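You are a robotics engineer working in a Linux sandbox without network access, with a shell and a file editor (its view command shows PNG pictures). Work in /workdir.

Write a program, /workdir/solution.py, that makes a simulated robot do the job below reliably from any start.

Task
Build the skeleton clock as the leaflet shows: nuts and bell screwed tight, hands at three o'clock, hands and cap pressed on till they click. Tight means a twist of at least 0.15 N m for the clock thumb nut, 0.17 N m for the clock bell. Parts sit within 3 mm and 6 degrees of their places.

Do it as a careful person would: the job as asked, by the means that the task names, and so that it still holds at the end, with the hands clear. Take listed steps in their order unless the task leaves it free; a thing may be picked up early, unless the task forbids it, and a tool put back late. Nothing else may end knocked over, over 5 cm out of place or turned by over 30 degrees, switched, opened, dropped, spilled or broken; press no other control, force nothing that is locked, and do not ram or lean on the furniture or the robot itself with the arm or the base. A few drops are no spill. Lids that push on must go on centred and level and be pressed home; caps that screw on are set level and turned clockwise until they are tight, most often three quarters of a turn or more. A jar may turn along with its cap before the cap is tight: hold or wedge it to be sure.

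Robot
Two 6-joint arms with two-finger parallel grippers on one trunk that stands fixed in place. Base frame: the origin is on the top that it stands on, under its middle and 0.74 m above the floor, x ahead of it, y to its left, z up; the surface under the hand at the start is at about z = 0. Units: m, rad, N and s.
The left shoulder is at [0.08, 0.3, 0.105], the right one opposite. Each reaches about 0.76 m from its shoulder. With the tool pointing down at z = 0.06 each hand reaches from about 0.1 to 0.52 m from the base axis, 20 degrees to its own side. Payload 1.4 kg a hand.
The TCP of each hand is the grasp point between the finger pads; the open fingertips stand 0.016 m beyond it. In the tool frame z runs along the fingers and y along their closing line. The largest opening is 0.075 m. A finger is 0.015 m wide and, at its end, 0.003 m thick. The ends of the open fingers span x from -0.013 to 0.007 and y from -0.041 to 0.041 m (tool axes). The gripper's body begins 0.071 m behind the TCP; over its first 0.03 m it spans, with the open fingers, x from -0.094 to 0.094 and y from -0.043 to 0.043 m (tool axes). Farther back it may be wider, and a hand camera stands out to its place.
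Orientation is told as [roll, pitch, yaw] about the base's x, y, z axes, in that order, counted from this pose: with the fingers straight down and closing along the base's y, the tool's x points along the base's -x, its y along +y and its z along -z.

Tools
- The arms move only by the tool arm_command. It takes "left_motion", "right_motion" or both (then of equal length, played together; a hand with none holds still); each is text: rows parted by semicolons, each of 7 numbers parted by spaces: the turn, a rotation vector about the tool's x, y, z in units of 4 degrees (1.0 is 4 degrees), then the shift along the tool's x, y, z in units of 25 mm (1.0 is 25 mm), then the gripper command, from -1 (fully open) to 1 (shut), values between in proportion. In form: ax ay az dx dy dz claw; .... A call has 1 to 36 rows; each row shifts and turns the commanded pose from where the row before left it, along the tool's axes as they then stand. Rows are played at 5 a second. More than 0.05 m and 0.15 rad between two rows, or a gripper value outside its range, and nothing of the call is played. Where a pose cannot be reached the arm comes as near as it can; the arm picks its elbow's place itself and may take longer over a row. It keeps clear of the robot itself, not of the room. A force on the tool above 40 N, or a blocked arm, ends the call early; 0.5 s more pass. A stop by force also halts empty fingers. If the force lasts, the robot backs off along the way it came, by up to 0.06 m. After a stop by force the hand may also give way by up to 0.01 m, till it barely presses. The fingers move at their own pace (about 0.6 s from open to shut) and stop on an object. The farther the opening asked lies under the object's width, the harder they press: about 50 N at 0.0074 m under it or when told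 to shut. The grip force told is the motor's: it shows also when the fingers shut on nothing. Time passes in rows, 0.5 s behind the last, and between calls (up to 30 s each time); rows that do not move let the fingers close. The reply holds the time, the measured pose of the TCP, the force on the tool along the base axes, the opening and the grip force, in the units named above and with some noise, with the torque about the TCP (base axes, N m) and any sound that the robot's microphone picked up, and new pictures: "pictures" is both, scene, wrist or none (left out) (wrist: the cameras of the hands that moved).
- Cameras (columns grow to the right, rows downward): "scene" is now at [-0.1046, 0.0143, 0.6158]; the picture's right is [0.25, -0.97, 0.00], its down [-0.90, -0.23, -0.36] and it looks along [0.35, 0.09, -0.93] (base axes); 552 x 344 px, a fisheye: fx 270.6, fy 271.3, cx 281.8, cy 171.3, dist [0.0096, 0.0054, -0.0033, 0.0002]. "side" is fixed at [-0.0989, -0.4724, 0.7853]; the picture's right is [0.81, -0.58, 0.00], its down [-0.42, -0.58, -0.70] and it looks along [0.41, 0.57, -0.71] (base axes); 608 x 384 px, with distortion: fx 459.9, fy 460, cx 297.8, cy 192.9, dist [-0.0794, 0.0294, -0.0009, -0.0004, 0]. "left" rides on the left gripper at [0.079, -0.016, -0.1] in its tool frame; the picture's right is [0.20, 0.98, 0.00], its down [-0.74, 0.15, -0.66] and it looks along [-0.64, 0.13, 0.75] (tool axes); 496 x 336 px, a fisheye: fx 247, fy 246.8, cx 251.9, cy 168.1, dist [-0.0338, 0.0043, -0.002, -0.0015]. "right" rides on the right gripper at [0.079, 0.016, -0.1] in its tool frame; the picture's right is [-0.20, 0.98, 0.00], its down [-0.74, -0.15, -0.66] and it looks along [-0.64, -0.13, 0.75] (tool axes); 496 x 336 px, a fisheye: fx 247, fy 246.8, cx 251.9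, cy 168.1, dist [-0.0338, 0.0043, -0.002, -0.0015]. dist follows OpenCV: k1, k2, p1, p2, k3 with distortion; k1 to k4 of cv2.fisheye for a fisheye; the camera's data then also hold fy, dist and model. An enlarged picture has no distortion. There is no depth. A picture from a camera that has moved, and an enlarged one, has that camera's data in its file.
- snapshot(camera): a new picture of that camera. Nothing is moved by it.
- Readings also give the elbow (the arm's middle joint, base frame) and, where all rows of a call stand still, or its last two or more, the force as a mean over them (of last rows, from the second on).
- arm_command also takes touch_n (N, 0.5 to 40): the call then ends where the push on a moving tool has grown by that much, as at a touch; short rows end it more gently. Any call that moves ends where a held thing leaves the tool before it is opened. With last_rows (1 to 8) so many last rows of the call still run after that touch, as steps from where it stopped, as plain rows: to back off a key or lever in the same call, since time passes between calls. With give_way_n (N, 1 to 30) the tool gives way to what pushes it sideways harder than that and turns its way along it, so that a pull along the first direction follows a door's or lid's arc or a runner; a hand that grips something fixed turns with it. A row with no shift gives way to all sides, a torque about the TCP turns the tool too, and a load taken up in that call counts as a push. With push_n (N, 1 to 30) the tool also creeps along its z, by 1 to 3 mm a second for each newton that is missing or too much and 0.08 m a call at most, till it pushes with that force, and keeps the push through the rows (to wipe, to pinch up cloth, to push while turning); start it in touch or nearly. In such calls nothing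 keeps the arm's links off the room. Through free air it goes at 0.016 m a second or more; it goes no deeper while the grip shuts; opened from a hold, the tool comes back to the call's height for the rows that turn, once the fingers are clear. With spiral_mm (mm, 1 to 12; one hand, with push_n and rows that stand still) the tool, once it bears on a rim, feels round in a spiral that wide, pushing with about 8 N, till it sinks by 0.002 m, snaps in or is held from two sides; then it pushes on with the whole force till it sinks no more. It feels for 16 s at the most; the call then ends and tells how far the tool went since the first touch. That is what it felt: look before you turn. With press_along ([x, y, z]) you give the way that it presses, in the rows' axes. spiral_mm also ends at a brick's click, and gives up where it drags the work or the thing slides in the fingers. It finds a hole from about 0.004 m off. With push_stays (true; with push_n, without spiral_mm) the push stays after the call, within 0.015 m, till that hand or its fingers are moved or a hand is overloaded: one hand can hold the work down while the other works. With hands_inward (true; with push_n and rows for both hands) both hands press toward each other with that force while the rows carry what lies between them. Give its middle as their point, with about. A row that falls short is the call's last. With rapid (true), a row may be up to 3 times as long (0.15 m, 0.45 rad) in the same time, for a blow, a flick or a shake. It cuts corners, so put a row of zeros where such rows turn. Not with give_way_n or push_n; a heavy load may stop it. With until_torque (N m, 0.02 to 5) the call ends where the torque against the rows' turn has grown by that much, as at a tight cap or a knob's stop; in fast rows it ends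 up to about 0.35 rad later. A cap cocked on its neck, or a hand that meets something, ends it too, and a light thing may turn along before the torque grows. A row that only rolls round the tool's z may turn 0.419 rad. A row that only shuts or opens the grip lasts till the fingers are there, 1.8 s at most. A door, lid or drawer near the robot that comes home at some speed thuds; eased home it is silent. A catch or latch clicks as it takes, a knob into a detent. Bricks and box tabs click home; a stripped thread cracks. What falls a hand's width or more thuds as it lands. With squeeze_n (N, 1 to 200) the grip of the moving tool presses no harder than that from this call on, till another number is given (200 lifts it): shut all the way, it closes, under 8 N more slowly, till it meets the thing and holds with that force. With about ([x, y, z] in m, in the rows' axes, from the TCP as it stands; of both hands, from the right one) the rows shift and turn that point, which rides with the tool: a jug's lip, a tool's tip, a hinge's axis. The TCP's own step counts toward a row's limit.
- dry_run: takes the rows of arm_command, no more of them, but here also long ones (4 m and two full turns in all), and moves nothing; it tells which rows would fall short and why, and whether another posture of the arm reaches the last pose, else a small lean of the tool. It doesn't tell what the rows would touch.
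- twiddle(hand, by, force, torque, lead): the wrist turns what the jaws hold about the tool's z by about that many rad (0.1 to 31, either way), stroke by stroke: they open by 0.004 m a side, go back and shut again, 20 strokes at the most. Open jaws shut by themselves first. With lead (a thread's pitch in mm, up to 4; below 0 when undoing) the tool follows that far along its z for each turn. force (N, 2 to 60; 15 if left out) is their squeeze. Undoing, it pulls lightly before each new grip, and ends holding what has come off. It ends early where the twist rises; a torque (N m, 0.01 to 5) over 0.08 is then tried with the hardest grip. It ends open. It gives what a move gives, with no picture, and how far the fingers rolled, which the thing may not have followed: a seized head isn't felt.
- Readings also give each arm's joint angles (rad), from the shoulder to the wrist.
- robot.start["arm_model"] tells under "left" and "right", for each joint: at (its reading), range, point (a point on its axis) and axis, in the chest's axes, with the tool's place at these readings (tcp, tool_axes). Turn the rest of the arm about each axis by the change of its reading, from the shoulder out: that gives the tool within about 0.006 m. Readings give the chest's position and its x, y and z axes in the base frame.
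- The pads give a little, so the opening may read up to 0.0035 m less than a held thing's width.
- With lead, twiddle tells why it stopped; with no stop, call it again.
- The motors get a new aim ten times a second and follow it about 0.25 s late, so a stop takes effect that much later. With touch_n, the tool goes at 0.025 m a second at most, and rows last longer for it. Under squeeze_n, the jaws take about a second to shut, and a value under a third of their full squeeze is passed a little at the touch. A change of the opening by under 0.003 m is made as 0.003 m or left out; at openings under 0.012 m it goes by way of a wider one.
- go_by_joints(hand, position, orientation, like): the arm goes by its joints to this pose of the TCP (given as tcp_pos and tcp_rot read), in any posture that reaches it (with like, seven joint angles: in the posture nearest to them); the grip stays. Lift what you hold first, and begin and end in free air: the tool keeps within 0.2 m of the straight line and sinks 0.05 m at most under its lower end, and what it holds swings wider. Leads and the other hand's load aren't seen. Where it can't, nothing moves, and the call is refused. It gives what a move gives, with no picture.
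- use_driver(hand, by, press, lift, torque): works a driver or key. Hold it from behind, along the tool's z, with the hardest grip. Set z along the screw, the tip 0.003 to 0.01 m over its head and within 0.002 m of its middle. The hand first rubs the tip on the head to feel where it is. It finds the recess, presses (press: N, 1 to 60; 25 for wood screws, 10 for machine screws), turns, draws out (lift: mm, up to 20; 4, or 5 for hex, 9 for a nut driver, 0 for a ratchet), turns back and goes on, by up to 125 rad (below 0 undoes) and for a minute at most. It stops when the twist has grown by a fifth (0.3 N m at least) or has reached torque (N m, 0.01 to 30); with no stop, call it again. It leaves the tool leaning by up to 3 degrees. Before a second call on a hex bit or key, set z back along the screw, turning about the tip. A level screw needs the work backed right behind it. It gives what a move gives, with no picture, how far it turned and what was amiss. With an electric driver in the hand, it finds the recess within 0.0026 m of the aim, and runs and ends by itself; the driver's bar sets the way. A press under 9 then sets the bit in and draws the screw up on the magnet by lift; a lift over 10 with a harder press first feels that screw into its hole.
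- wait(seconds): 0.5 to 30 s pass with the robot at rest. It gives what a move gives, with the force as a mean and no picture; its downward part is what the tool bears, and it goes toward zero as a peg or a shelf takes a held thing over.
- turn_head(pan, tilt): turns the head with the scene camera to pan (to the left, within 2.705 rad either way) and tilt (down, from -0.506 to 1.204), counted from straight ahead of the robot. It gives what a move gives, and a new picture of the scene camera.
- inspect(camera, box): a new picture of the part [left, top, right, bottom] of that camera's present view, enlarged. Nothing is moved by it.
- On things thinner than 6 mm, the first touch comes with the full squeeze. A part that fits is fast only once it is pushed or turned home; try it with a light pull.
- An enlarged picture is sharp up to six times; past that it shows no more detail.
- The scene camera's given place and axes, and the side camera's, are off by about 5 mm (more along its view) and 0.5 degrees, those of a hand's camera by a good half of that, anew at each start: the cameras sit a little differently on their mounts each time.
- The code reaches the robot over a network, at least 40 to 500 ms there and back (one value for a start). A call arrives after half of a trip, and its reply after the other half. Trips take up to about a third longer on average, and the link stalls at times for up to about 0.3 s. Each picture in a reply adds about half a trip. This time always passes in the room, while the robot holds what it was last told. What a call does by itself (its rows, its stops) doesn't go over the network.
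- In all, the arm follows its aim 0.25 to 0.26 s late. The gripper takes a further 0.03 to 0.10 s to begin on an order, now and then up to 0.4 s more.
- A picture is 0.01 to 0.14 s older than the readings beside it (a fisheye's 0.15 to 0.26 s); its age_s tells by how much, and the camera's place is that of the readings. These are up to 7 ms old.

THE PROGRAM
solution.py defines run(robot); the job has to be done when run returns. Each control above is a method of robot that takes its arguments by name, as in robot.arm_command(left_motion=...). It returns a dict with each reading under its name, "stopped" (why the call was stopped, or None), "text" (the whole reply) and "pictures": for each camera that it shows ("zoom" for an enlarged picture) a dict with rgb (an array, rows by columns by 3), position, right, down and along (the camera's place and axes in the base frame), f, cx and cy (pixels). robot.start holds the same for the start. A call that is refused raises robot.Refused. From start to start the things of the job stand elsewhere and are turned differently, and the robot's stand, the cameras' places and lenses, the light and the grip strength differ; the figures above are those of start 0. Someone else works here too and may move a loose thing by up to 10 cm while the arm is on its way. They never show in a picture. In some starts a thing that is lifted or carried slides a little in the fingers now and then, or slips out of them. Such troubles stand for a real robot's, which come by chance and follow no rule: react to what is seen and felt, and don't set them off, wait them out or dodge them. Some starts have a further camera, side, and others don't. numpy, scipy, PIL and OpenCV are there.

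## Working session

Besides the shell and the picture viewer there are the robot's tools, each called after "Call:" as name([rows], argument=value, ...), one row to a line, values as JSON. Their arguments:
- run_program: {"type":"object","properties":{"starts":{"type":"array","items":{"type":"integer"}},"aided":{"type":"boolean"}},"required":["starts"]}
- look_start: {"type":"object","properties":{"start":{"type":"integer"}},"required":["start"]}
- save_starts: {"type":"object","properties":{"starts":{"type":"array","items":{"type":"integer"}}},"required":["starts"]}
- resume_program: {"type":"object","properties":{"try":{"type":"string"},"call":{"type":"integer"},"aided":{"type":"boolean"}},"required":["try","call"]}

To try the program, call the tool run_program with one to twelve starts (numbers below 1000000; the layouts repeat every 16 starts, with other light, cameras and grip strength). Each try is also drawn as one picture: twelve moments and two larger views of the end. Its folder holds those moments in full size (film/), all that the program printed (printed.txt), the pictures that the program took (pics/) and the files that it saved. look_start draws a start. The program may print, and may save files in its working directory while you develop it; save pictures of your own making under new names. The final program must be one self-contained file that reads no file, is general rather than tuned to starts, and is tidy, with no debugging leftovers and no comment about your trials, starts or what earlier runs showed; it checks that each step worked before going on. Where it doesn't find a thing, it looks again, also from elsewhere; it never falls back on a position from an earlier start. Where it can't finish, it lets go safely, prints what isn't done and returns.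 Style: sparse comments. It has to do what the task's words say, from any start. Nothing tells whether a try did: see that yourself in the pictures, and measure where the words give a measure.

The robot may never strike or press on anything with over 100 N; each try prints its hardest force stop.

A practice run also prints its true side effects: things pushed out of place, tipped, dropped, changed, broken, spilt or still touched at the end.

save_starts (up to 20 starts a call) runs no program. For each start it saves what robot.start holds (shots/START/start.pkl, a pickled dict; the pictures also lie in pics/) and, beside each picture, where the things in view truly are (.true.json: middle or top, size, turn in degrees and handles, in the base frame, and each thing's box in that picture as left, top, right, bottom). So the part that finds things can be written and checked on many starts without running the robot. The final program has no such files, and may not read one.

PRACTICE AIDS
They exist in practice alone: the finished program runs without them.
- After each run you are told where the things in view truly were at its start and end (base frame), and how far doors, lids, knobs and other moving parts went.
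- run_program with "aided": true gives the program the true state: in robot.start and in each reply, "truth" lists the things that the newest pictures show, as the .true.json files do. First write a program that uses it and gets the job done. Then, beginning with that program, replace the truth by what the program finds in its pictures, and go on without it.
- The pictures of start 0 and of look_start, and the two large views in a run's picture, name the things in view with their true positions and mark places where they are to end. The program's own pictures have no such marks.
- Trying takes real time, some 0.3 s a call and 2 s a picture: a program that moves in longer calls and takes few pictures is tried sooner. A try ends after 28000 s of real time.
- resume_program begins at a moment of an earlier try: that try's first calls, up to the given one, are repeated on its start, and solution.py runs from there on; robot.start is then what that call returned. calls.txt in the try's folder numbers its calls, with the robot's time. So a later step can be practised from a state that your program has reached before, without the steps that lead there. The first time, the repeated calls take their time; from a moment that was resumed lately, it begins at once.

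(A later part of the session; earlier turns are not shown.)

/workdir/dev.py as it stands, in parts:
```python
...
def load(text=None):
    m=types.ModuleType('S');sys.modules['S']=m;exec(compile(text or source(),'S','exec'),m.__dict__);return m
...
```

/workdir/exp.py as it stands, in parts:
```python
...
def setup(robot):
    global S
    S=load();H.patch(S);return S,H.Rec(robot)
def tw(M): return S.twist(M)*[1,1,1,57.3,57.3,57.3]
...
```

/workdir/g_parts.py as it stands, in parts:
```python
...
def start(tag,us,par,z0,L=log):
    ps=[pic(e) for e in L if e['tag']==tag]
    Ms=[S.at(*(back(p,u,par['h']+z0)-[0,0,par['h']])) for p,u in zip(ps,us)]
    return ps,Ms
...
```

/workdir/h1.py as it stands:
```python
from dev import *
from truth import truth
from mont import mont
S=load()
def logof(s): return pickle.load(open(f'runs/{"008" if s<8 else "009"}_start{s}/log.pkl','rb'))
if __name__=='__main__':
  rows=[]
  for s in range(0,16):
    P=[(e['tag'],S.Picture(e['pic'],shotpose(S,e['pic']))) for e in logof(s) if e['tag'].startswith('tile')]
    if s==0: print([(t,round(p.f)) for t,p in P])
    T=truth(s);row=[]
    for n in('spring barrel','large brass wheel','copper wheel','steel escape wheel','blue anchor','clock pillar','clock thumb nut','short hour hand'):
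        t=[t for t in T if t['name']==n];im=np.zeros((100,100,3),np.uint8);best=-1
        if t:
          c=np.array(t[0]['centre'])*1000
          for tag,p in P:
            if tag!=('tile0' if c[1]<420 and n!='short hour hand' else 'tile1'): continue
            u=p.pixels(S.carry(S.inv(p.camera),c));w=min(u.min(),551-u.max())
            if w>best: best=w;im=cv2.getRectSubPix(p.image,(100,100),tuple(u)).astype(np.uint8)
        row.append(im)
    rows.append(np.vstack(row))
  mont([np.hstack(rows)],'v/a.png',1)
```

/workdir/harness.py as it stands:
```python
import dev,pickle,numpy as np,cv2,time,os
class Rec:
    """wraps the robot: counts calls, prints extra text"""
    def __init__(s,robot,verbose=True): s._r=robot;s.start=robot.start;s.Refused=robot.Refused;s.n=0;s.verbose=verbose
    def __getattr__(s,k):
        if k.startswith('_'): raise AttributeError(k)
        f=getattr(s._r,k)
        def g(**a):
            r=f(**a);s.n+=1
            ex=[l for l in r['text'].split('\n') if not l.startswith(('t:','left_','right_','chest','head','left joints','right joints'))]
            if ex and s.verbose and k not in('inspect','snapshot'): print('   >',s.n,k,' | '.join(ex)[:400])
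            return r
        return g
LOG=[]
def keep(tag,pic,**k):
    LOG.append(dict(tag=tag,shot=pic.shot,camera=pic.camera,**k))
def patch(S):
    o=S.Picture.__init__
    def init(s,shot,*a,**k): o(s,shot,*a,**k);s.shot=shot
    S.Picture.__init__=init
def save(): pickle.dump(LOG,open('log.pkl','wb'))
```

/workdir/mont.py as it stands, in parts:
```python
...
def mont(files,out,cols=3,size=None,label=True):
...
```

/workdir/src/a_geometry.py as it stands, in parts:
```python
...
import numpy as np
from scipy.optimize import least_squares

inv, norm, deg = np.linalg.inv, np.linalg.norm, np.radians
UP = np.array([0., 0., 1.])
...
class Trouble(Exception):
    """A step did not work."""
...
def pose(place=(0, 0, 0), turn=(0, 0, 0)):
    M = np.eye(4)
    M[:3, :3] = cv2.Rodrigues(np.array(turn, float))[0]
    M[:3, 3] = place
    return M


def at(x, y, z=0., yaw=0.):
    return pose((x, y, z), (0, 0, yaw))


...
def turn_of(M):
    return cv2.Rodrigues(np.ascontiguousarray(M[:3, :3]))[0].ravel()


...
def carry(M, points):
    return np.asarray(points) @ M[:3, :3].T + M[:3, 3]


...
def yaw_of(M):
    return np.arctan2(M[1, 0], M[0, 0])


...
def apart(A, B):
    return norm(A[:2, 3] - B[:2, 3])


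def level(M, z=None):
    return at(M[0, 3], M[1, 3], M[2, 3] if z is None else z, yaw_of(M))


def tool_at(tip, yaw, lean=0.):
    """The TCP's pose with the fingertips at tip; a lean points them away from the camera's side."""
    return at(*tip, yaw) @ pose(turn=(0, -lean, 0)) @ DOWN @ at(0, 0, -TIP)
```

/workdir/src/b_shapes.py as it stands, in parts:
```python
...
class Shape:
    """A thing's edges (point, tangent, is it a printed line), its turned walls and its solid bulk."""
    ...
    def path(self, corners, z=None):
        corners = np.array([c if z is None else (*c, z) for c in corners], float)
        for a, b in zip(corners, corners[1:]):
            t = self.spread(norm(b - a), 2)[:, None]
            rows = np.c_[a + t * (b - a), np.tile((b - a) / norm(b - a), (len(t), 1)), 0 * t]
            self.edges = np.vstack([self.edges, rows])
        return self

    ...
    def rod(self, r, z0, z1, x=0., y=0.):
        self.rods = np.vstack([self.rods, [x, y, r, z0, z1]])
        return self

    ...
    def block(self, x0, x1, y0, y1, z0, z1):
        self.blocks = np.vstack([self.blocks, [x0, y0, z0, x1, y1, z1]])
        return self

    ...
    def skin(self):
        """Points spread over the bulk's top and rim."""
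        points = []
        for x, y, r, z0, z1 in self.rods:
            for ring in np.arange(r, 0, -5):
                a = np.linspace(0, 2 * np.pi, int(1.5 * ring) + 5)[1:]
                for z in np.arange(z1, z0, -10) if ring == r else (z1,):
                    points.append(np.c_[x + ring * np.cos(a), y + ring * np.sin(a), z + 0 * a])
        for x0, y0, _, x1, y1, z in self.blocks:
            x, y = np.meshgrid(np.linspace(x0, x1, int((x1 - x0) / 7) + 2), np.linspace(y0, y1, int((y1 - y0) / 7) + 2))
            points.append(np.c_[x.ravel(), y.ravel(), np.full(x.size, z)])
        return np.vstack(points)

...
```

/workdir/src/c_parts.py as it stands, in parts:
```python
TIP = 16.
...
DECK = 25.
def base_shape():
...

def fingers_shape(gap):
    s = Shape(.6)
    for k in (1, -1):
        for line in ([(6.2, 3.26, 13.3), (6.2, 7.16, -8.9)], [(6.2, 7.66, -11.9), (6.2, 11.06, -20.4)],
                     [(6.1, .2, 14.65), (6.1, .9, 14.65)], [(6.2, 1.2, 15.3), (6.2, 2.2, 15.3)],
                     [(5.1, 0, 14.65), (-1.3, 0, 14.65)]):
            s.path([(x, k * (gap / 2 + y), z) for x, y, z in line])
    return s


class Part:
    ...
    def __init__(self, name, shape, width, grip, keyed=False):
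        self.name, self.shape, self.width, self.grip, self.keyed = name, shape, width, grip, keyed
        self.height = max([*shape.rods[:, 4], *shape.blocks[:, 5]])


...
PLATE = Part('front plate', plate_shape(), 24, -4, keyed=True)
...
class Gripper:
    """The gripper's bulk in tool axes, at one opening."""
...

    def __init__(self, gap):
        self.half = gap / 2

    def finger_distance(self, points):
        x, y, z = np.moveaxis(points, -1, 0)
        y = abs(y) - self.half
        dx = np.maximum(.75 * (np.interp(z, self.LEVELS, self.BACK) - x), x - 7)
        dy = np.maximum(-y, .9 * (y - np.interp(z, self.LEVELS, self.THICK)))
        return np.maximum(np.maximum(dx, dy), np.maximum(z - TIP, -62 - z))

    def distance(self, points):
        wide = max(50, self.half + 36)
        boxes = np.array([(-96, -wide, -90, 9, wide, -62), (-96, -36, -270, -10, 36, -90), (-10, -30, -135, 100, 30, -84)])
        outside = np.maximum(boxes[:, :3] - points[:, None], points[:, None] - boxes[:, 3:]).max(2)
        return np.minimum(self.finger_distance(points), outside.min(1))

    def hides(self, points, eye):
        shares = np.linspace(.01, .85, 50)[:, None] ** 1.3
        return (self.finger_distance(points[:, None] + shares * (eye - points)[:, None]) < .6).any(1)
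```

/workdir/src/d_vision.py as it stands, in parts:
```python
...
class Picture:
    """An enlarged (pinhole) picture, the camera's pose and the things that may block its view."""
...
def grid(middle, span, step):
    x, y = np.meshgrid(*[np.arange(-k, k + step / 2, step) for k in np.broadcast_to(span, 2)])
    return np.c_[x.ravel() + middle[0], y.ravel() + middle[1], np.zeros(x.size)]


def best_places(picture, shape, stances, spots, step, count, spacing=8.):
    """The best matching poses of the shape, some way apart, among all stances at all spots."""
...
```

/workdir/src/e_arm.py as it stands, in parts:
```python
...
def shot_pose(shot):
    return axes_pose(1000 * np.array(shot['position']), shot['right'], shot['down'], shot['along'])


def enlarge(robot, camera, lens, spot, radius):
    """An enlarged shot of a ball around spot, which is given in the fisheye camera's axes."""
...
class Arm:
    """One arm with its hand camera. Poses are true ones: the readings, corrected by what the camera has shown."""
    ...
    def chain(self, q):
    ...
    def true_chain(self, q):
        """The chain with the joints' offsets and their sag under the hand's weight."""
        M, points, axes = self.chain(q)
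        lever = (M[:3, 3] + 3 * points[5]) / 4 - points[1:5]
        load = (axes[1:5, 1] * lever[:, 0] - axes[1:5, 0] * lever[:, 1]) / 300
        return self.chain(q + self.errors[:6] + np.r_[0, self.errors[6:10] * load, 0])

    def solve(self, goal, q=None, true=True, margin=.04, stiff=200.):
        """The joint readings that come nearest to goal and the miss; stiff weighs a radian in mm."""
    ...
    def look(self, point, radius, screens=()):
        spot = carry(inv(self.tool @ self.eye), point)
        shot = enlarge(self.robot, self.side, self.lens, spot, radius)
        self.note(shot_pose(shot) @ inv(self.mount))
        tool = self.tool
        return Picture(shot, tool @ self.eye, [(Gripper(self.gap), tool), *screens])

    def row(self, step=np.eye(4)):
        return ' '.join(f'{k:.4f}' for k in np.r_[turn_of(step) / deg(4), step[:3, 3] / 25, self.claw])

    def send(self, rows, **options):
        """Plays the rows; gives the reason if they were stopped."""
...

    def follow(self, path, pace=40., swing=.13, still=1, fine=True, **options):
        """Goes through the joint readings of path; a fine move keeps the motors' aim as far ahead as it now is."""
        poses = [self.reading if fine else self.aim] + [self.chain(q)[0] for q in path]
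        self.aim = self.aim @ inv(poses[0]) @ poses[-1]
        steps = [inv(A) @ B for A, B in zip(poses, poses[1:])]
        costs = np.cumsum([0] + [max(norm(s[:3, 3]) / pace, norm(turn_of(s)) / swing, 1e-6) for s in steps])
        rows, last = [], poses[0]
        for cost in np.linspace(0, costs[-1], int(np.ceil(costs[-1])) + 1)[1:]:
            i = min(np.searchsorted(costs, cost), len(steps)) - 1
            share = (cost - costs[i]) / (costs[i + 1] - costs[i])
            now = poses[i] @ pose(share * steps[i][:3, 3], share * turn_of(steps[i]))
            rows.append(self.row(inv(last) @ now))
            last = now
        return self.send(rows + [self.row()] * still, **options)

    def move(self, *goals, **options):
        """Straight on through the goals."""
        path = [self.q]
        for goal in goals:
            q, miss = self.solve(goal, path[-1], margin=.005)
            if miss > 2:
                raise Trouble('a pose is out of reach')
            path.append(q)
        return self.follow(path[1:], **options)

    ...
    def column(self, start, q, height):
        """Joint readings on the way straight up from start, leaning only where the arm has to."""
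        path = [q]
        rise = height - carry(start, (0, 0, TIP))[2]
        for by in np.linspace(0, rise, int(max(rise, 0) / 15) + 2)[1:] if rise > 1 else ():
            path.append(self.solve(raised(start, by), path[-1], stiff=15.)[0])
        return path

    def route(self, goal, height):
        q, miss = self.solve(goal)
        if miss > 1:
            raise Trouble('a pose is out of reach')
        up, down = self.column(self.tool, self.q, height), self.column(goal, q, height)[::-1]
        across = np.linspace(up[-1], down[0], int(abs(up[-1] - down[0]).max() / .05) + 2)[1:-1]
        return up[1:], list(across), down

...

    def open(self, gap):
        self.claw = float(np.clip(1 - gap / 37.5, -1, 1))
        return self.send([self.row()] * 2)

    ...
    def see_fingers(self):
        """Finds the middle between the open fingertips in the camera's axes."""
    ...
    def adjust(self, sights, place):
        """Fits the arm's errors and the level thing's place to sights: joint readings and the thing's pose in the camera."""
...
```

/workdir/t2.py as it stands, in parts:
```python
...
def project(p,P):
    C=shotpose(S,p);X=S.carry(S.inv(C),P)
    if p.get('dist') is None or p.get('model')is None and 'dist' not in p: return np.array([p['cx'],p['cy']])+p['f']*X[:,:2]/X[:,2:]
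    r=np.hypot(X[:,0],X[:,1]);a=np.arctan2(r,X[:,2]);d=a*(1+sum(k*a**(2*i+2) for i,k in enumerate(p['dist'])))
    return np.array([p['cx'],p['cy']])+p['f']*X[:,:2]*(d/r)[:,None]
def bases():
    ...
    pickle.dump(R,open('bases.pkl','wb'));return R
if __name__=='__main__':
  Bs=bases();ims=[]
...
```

```bash
cd /workdir; cat > t4.py <<'E'
from t2 import *
Bs=bases()
for s in range(16):
    p=pickle.load(open(f'shots/{s}/start.pkl','rb'))
    print(s,Bs[s][:2,3],[S.carry(S.inv(Bs[s]),1000*np.array(p[k+'_tcp_pos']))+[0,0,25] for k in('left','right')],p['head pan, tilt'],list(p['pictures']))
print({k:np.array(p['arm_model']['left'][k]) for k in('range',)})
ims=[]
for s in (1,2,3,4,5,6,7,9,11,15):
    p=pickle.load(open(f'shots/{s}/start.pkl','rb'))['pictures']
    if 'side' in p: ims.append(p['side']['rgb']);print(s,S.carry(S.inv(Bs[s]),1000*np.array(p['side']['position'])))
mont(ims[:6],'v/a.png',2)
E
python3 t4.py
```

```text
0 [291.29 125.58] [array([108.08, 170.59, 114.86]), array([  97.41, -345.23,  127.46])] [0.251, 1.201] ['scene', 'right', 'left', 'side']
1 [293.17 181.7 ] [array([107.1 , 113.72, 137.42]), array([   6.64, -423.86,  132.19])] [0.099, 1.201] ['scene', 'right', 'left', 'side']
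2 [304.71 228.42] [array([-146.6 ,  308.94,  134.23]), array([  -2.67, -469.85,  130.08])] [0.246, 1.201] ['scene', 'right', 'left', 'side']
3 [293.1  133.63] [array([106.14, 162.73, 129.36]), array([  97.64, -352.47,  122.04])] [-0.065, 1.201] ['scene', 'right', 'left', 'side']
4 [301.54 128.5 ] [array([100.1 , 167.9 , 131.39]), array([  87.72, -347.37,  127.21])] [0.234, 1.14] ['scene', 'right', 'left', 'side']
5 [295.98 130.55] [array([-137.1 ,  406.42,  140.08]), array([  92.15, -350.2 ,  134.21])] [-0.079, 1.026] ['scene', 'right', 'left', 'side']
6 [286.67 126.06] [array([111.86, 171.14, 129.11]), array([ 103.6 , -344.7 ,  125.39])] [-0.019, 1.201] ['scene', 'right', 'left', 'side']
7 [300.49 224.08] [array([ 98.93,  72.99, 134.39]), array([   5.58, -466.33,  128.38])] [0.691, 1.201] ['scene', 'right', 'left', 'side']
8 [293.84 121.45] [array([104.7 , 174.99, 131.65]), array([  96.57, -340.24,  130.51])] [0.084, 1.201] ['scene', 'right', 'left', 'side']
9 [290.06 129.1 ] [array([106.61, 167.09, 128.18]), array([  99.64, -348.31,  126.09])] [0.134, 1.066] ['scene', 'right', 'left', 'side']
10 [305.88 238.34] [array([-123.34,  291.69,  126.  ]), array([  -7.35, -479.64,  137.84])] [0.229, 1.201] ['scene', 'right', 'left', 'side']
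11 [298.13 131.81] [array([101.09, 164.76, 121.42]), array([  92.42, -350.26,  126.48])] [0.058, 1.093] ['scene', 'right', 'left', 'side']
12 [300.6  125.11] [array([-144.4 ,  411.07,  128.14]), array([  90.78, -343.81,  126.19])] [0.07, 1.068] ['scene', 'right', 'left', 'side']
13 [290.45 235.39] [array([109.51,  61.13, 128.08]), array([   7.11, -476.8 ,  131.04])] [0.384, 0.965] ['scene', 'right', 'left', 'side']
14 [289.77  75.43] [array([110.08, 219.86, 115.06]), array([ 109.49, -372.75,  129.12])] [0.185, 1.201] ['scene', 'right', 'left', 'side']
15 [289.74 229.55] [array([-130.4 ,  306.9 ,  142.01]), array([   7.64, -472.38,  133.79])] [0.597, 1.201] ['scene', 'right', 'left', 'side']
{'range': array([[-2.58,  3.02],
       [-1.54,  2.06],
       [ 0.  ,  0.  ],
       [ 0.03,  3.05],
       [-1.54,  1.54],
       [ 0.03,  3.11],
       [-2.06,  2.06]])}
1 [-509.74  615.12 1225.8 ]
2 [-475.53 -659.54 1238.96]
3 [-549.53  710.28 1156.61]
4 [ 669.05  435.41 1205.81]
5 [602.56 -49.07 857.77]
6 [-631.55  559.9  1249.91]
7 [-576.48 -597.73  714.59]
9 [674.69  23.54 693.84]
11 [-730.86  768.7  1005.68]
15 [ 737.91 -336.68  634.81]
```

View /workdir/v/a.png

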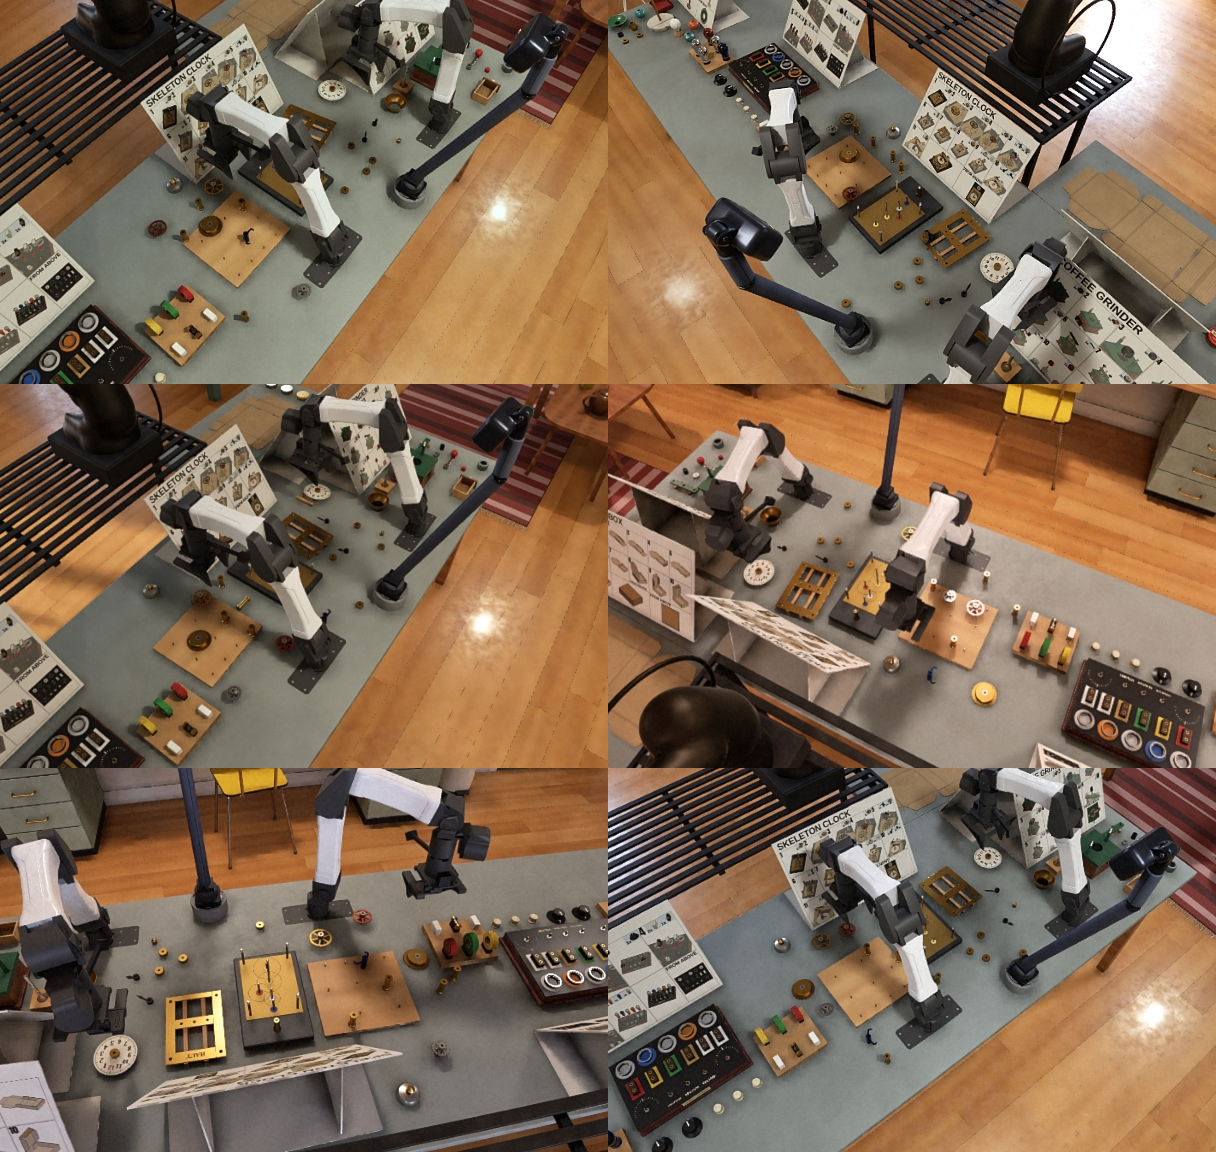

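```bash
cd /workdir; cat > t5.py <<'E'
from t2 import *
Bs=bases();ims=[]
def top(s,tag,us,vs,z=0):
    v,u=np.meshgrid(vs,us);P=S.carry(Bs[s],np.c_[u.ravel(),v.ravel(),np.full(u.size,-25.+z)]);out=np.zeros(u.shape+(3,),np.uint8);best=np.zeros(u.shape)
    for e in logof(s):
        if e['tag'][-1]!=tag: continue
        p=e['pic'];q=project(p,P).reshape(*u.shape,2).astype(np.float32);h,w=p['rgb'].shape[:2]
        m=np.minimum(np.minimum(q[...,0],w-q[...,0]),np.minimum(q[...,1],h-q[...,1]))*(1 if 'tile' in e['tag'] else .001)
        im=cv2.remap(p['rgb'],q,None,1);k=m>best;out[k]=im[k];best[k]=m[k]
    for k in np.where(us%100==0)[0]: out[k,::4]=(255,0,0);cv2.putText(out,str(int(us[k])),(2,k-2),0,.4,(255,255,0))
    for k in np.where(vs%100==0)[0]: out[::4,k]=(255,0,0);cv2.putText(out,str(int(vs[k])),(k+2,12),0,.4,(255,255,0))
    return out
if __name__=='__main__':
  mont([top(s,'1',np.arange(450,-350,-2.),np.arange(850,50,-2.)) for s in (5,7,14)]+[top(s,'0',np.arange(450,-350,-2.),np.arange(-50,-850,-2.)) for s in (5,7,14)],'v/a.png',3)
E
python3 t5.py
```

```text
(no output)
```

View /workdir/v/a.png

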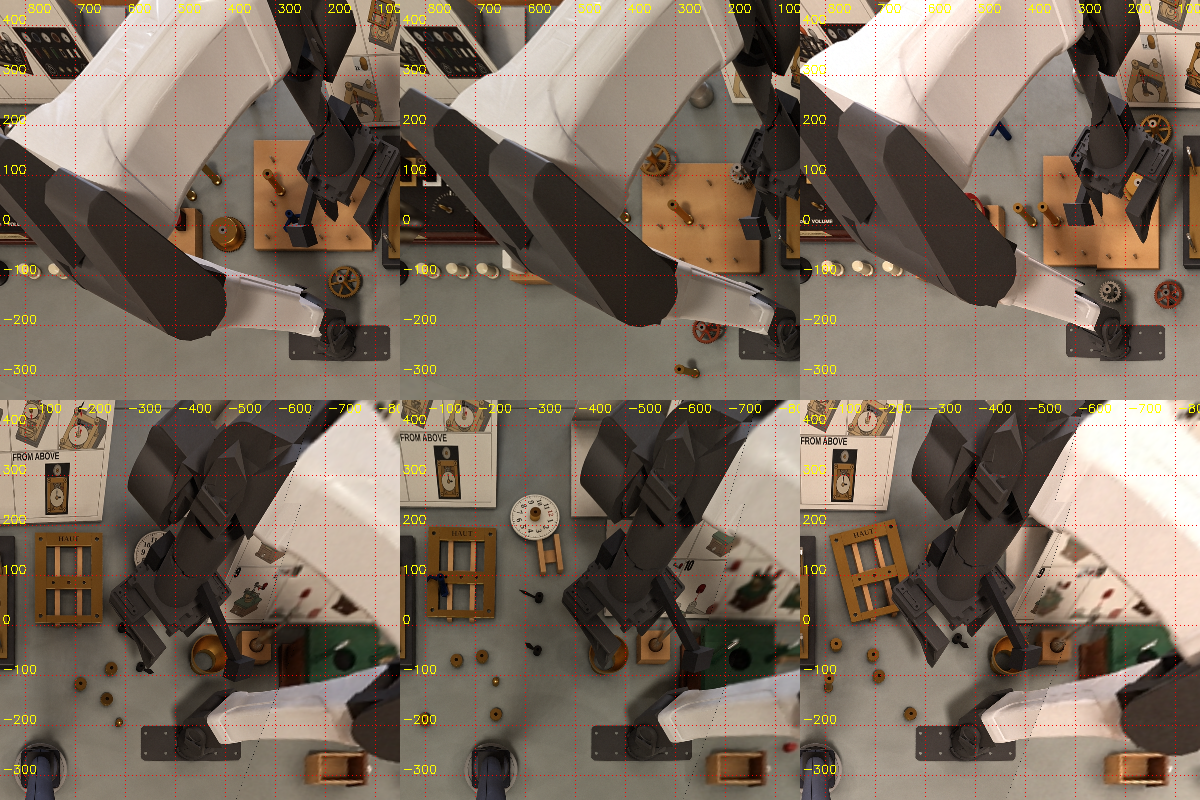

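```bash
cd /workdir; cat > t6.py <<'E'
from t5 import *
mont([top(s,'0',np.arange(400,-200,-2.),np.arange(700,100,-2.)) for s in range(16)],'v/a.png',4)
E
python3 t6.py
```

```text
(no output)
```

View /workdir/v/a.png

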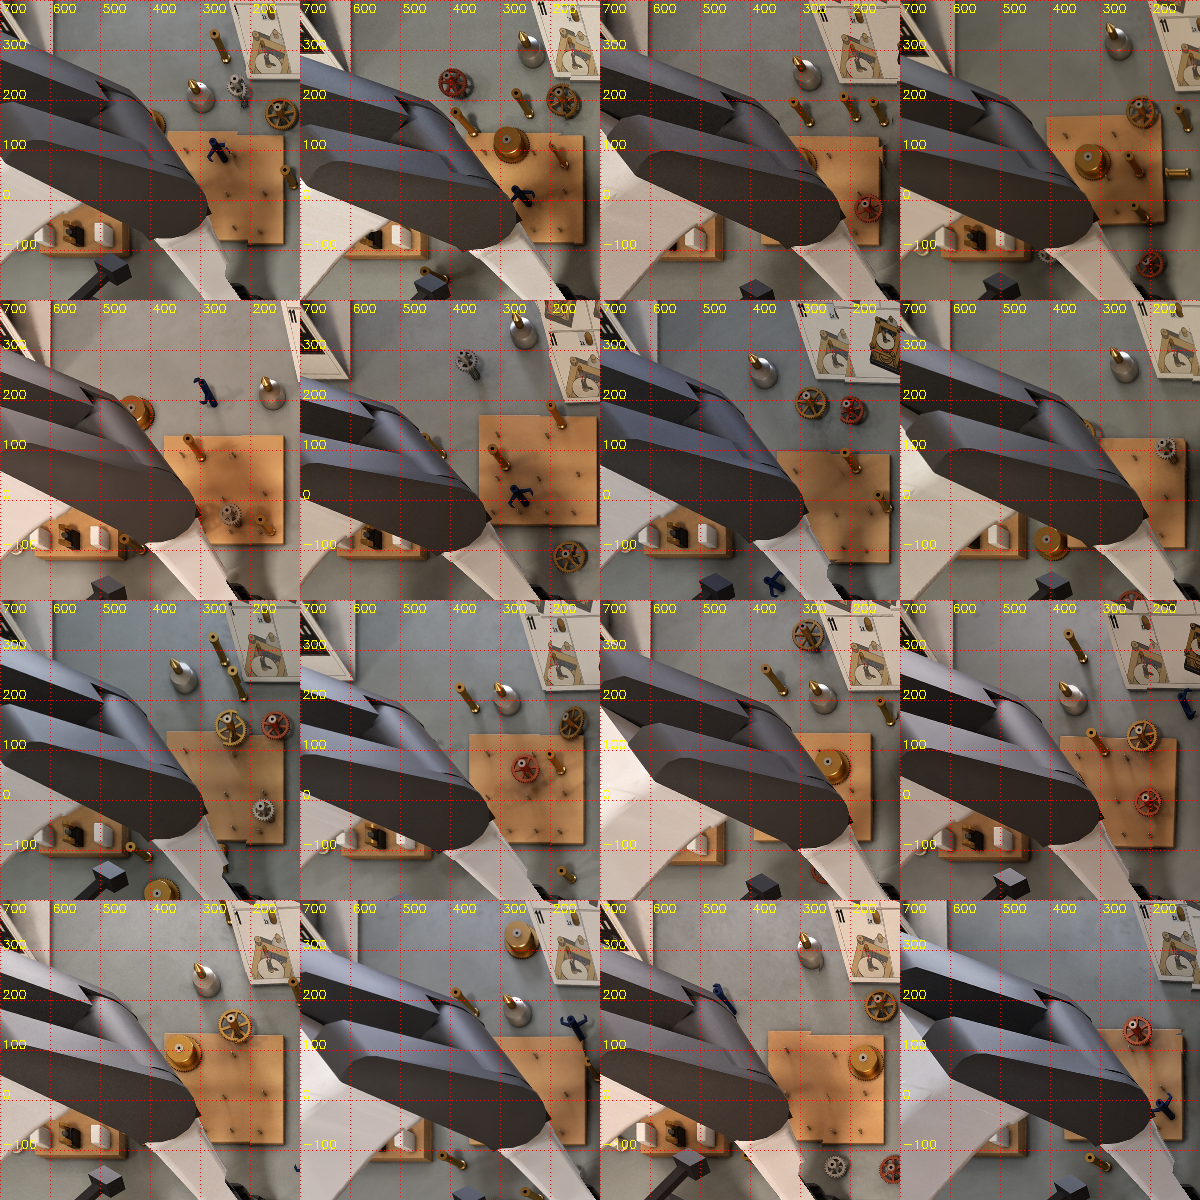

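```bash
cd /workdir; python3 - <<'E'
import re
p='src/e_arm.py';s=open(p).read()
a=s.index('    def follow(self');b=s.index('    def move(self')
s=s[:a]+'''    def rows(self, poses, pace, swing=.13):
        steps = [inv(A) @ B for A, B in zip(poses, poses[1:])]
        costs = np.cumsum([0] + [max(norm(s[:3, 3]) / pace, norm(turn_of(s)) / swing, 1e-6) for s in steps])
        rows, last = [], poses[0]
        for cost in np.linspace(0, costs[-1], int(np.ceil(costs[-1])) + 1)[1:]:
            i = min(np.searchsorted(costs, cost), len(steps)) - 1
            share = (cost - costs[i]) / (costs[i + 1] - costs[i])
            now = poses[i] @ pose(share * steps[i][:3, 3], share * turn_of(steps[i]))
            rows.append(self.row(inv(last) @ now))
            last = now
        return rows

    def follow(self, *legs, pace=40., fine=True, **options):
        """Goes through each leg's joint readings; a fine move keeps the motors' aim as far ahead as it now is."""
        first = last = self.reading if fine else self.aim
        rows = []
        for leg in filter(len, legs):
            poses = [last] + [self.chain(q)[0] for q in leg]
            rows += self.rows(poses, pace) + [self.row()]
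            last = poses[-1]
        self.aim = self.aim @ inv(first) @ last
        return self.send(rows, **options)

'''+s[b:]
a=s.index('    def route(self');b=s.index('    def open(self')
s=s[:a]+'''    def route(self, goal, height, tuck=None):
        """Up till the fingertips are at height, across (if asked, drawn in to the radius tuck) and down to goal."""
        up, down = self.column(self.tool, self.q, height), self.column(goal, self.solve(goal)[0], height)[::-1]
        stops = [up[-1], down[0]]
        if tuck:
            ways = [self.bearing(self.chain(q)[0][:3, 3]) for q in stops]
            stops[1:1] = [self.solve(self.posture(way, tuck, height))[0] for way in ways]
        across = [q for a, b in zip(stops, stops[1:]) for q in np.linspace(a, b, int(abs(a - b).max() / .05) + 2)[1:]]
        return up[1:], across, down[1:]

    def posture(self, bearing, radius, height):
        return tool_at(carry(at(*self.points[0, :2], height, bearing), (radius, 0, 0)), bearing)

    def reaches(self, goal):
        return self.solve(goal, margin=.08)[1] < .3

'''+s[b:]
open(p,'w').write(s)

p='src/b_shapes.py';s=open(p).read()
s=s.replace("for z in np.arange(z1, z0, -10) if ring == r else (z1,):","for z in np.linspace(z0, z1, int((z1 - z0) / 10) + 2) if ring == r else (z1,):")
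open(p,'w').write(s)

p='src/c_parts.py';s=open(p).read()
s=s.replace('''def fingers_shape(gap):''','''def leaflet_shape():
    return Shape(6.).path([(0, -214, 1), (0, 214, 1), (149, 214, 266), (149, -214, 266), (0, -214, 1)])


def fingers_shape(gap):''')
s=s.replace('''        self.height = max([*shape.rods[:, 4], *shape.blocks[:, 5]])
''','''        self.skin = shape.skin()
        self.height, self.radius = self.skin[:, 2].max(), norm(self.skin[:, :2], axis=1).max()
''')
a=s.index('    def __init__(self, gap):\n        self.half');b=s.index('    def finger_distance')
s=s[:a]+'''    def __init__(self, gap):
        self.half = gap / 2
        wide = max(50, self.half + 36)
        self.boxes = np.array([(-96, -wide, -90, 9, wide, -62), (-96, -36, -270, -10, 36, -90), (-10, -30, -135, 100, 30, -84)])

'''+s[b:]
a=s.index('    def distance(self');b=s.index('    def hides(self, points, eye):\n        shares')
s=s[:a]+'''    def distance(self, points):
        outside = np.maximum(self.boxes[:, :3] - points[:, None], points[:, None] - self.boxes[:, 3:]).max(2)
        return np.minimum(self.finger_distance(points), outside.min(1))

    def lowest(self, tool):
        """The height of the body's lowest corner."""
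        return tool[2, 3] + np.minimum(self.boxes[:, :3] * tool[2, :3], self.boxes[:, 3:] * tool[2, :3]).sum(1).min()

'''+s[b:]
open(p,'w').write(s)
E
cat > src/f_bench.py <<'E'
# ---------------------------------------------------------------- the bench

SHEET = np.array([(.56 * z, y, z) for z in range(0, 270, 12) for y in range(-216, 217, 12)], float)


def neighbours():
    """The other kits on the bench and their leaflets, as they stand round the clock's base."""
    kits = Shape().block(-115, 40, 445, 520, 0, 55).block(-105, -15, -500, -420, 0, 45).block(-130, 0, -590, -510, 0, 130)
    sheets = [carry(M, SHEET) for M in (at(5, -669), at(365, -600, 0, np.pi), at(235, 795))]
    return np.vstack([kits.skin(), *sheets]) - DECK * UP


class Thing:
    """A loose part and where it was last seen."""

    def __init__(self, part, place, score=1.):
        self.part, self.place, self.score = part, place, score

    @property
    def middle(self):
        return carry(self.place, UP * self.part.height / 2)


class Bench:
    """What is known to stand on the bench, and moves that keep clear of it."""

    def __init__(self, robot):
        self.robot = robot
        self.left, self.right = Arm(robot, 'left'), Arm(robot, 'right')
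        self.clock, self.base, self.leaflet = base_shape(), None, None
        self.things, self.stands = [], [neighbours()]

    def cloud(self, arm, but=None):
        """Points on everything that the arm's hand must not touch."""
        other = self.right if arm is self.left else self.left
        body = Shape().rod(50, 0, 60).rod(30, 60, 400).rod(105, 130, 450, *other.tool[:2, 3])
        body.rod(45, 0, 140, *arm.points[0, :2]).rod(45, 0, 140, *other.points[0, :2])
        things = [carry(thing.place, thing.part.skin) for thing in self.things if thing is not but]
        fixed = carry(self.base, np.vstack([self.clock.skin(), *self.stands]))
        return np.vstack([body.skin(), carry(self.leaflet, SHEET), fixed, *things])

    @staticmethod
    def room(tool, gap, cloud, load=None):
        """How far the hand, and a load given as points in tool axes, keep from the cloud and the top."""
        gripper = Gripper(gap)
        near = carry(inv(tool), cloud)
        near = near[(abs(near - (0, 0, -100)) < (130, 130, 180)).all(1)]
        room = min(gripper.distance(near).min(initial=50), gripper.lowest(tool))
        return room if load is None else min(room, cKDTree(load).query(near, distance_upper_bound=50)[0].min(initial=50))

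    def go(self, arm, goal, load=None, but=None):
        """Takes the hand to goal by the first way that has room enough."""
        cloud, best = self.cloud(arm, but), None
        hang = 0 if load is None else max(load[:, 2].max() - TIP, 0)
        for height, tuck in ((75, None), (130, None), (135, 300), (150, 200)):
            legs = arm.route(goal, height + hang, tuck)
            rooms = [self.room(arm.true_chain(q)[0], arm.gap, cloud, load) for q in [arm.q, *sum(legs, [])]]
            steps = np.arange(len(rooms))
            want = np.minimum(np.minimum(rooms[0] + 2 * steps, rooms[-1] + 2 * steps[::-1]) - 3, 15)
            lack = (want - rooms).max()
            if best is None or lack < best[0]:
                best = lack, legs
            if lack <= 0:
                break
        if best[0] > 13:
            raise Trouble('there is no clear way')
        stopped = arm.follow(*best[1], fine=False)
        if stopped:
            raise Trouble(stopped)

    def use(self, arm):
        """Parks the other arm."""
        other, bearing = (self.right, .1) if arm is self.left else (self.left, .9)
        goal = other.posture(bearing, 190, 165)
        if apart(other.tool, goal) > 30:
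            self.go(other, goal)

    def view(self, arm, point, radius, skip=0):
        """A picture of point from well above, clear of the fingers; skip passes over the first viewpoints."""
        cloud = self.cloud(arm)
        for turn, aside in ((0, 0), (.7, 0), (-.7, 0), (1.4, .45), (-1.4, -.45), (1.4, 0), (-1.4, 0)):
            for lean in (.1, .3, .5, -.2):
                tool = tool_at((0, 0, 150), arm.bearing(point) + turn, lean)
                camera = tool @ arm.eye
                ray = camera[:3, :3] @ (aside, -.36, 1)
                goal = at(*(point - camera[:3, 3] - ray * (point[2] - camera[2, 3]) / ray[2])[:2]) @ tool
                if arm.radius(goal[:3, 3]) > 160 and self.room(goal, arm.gap, cloud) > 20 and arm.reaches(goal):
                    skip -= 1
                    if skip < 0:
                        self.go(arm, goal)
                        return arm.look(point, radius)
                    break
        return None

    def overlook(self):
        """Finds the base, the leaflet and the front plate with the head's camera."""
        lens = self.robot.turn_head(pan=.2, tilt=.85)['pictures']['scene']

        def find(shape, middle, span, z, radius, step, turn):
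            shot = enlarge(self.robot, 'scene', lens, carry(inv(shot_pose(lens)), middle), radius)
            picture = Picture(shot, shot_pose(shot))
            stances = [at(0, 0, z, yaw) for yaw in np.arange(-turn, turn + .01, .07)]
            places = best_places(picture, shape, stances, grid(middle, span, step), step, 4, 2.5 * step)
            fits = [Fit(shape, M, [picture], (10, 10, 3, .003, .003, .05), step) for _, M in places]
            return max(fits, key=lambda fit: fit.score)

        base = find(self.clock, (320, 150, 25), (90, 170), DECK, 260, 5, .42)
        leaflet = find(leaflet_shape(), carry(base.pose, (250, 0, 100)), (70, 160), 0, 330, 8, .14)
        plate = find(PLATE.shape, carry(base.pose, (90, -180, 0)), (100, 100), 12, 220, 5, .42)
        self.base, self.leaflet = level(base.pose, DECK), level(leaflet.pose, 0)
        self.things.append(Thing(PLATE, level(plate.pose, 12), plate.score))
        return base.score, leaflet.score, plate.score

    def calibrate(self, arm, shape, place):
        """Learns the arm's errors from views of a big level thing; gives that thing's place."""
        self.use(arm)
        if arm.see_fingers() < .4:
            print(f'The {arm.side} fingertips are hard to see.')
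        sights, cloud = [], self.cloud(arm)
        for x, y, turn, lean in ((0, 0, 0, .1), (0, 0, 1.1, 0), (-10, 20, -1.6, 0), (30, 0, -.8, .45), (-40, 0, .6, -.25),
                                 (-10, 40, -.9, -.1), (50, 10, .7, .3), (0, -40, 1.5, .1), (-30, -20, -.3, .3)):
            heading = arm.bearing(place[:3, 3])
            goal = tool_at(carry(at(*place[:2, 3], 140, heading), (x, y, 0)), heading + turn, lean)
            goal = arm.true_chain(arm.solve(goal, stiff=15., margin=.08)[0])[0]
            if self.room(goal, arm.gap, cloud) < (15 if sights else 20):
                continue
            self.go(arm, goal)
            picture = arm.look(carry(place, (10, 0, 0)), 135)
            starts = [place]
            if len(sights) < 3:
                spots = grid(place[:2, 3], 45, 3)
                stances = [at(0, 0, place[2, 3] + z, yaw_of(place) + a) for a in (-.06, 0, .06) for z in (-10, 0, 10)]
                starts += [M for _, M in best_places(picture, shape, stances, spots, 3, 3)]
            loose = (15, 15, 15, .08, .08, .08)
            fit = max((Fit(shape, M, [picture], loose, 5) for M in starts), key=lambda fit: fit.score)
            fit = Fit(shape, fit.pose, [picture], loose, 1)
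            if fit.score > .5:
                sights.append((arm.q, inv(picture.camera) @ fit.pose))
                place = arm.adjust(sights, place)
        if len(sights) < 4:
            raise Trouble(f'the {arm.side} camera does not make out the kit')
        return place

    def cells(self, arm):
        """The spots round the base that are this arm's to search, ring by ring."""
        spots = []
        for ring, radius in enumerate(range(110, 680, 105)):
            for bearing in np.linspace(-2.2, 2.2, int(4.4 * radius / 115) + 2)[::(-1) ** ring]:
                spot = carry(at(*arm.points[0, :2], 15, bearing), (radius, 0, 0))
                u, v, _ = carry(inv(self.base), spot)
                behind, aside, _ = carry(inv(self.leaflet), spot)
                taken = abs(v) < 40 and -40 < u < 130 or behind > 20 and abs(aside) < 190 or v < -430 or v > 440 and -90 < u < 20
                mine = (spot[1] > 10) == (arm is self.left)
                if mine and not taken and np.hypot(u, v) < 500 and -30 < spot[0] < 700 and norm(spot[:2]) > 50:
                    spots.append(spot)
        return spots


E
sed -i 's/^from scipy.optimize import least_squares/from scipy.optimize import least_squares\nfrom scipy.spatial import cKDTree/' src/a_geometry.py
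cat > solution.py <<'E'
import sys; sys.path.insert(0,'/workdir')
from exp import *
def run(robot):
    S,robot=setup(robot);b=S.Bench(robot);L,R=b.left,b.right
    try:
        print(np.array(b.overlook()),tw(b.base),tw(b.leaflet),tw(b.things[0].place))
        B=b.calibrate(L,b.clock,b.base);D=B@S.inv(b.base);b.base=B;b.leaflet=D@b.leaflet;b.things[0].place=D@b.things[0].place
        print('cal',robot.n,tw(B),L.spread)
        for k in(1,-1):
            p=b.view(L,S.carry(b.leaflet,(15,k*190,25)),130)
            if p: H.keep('leaflet',p,tool=L.tool,guess=b.leaflet)
        P=b.things[0];p=b.view(L,P.middle,140);f=S.Fit(P.part.shape,P.place,[p],(10,10,3,.01,.01,.05),5);P.place=S.level(f.pose);print('plate',round(f.score,2),tw(f.pose))
        for A in(L,R):
            if A is R: print('calR',tw(b.calibrate(R,P.part.shape,P.place)),R.spread)
            n=0
            for c in b.cells(A):
                try: p=b.view(A,c,100)
                except S.Trouble as e: print('trouble',c,e);continue
                if p: H.keep('tile',p,tool=A.tool,spot=c,side=A.side);n+=1
                else: print('no view',c)
            print(A.side,n,robot.n,A.reply['t'])
        H.LOG.append(dict(tag='bench',base=b.base,leaflet=b.leaflet,plate=P.place,errors=(L.errors,R.errors)))
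    finally: H.save()
E
```

```text
(no output)
```

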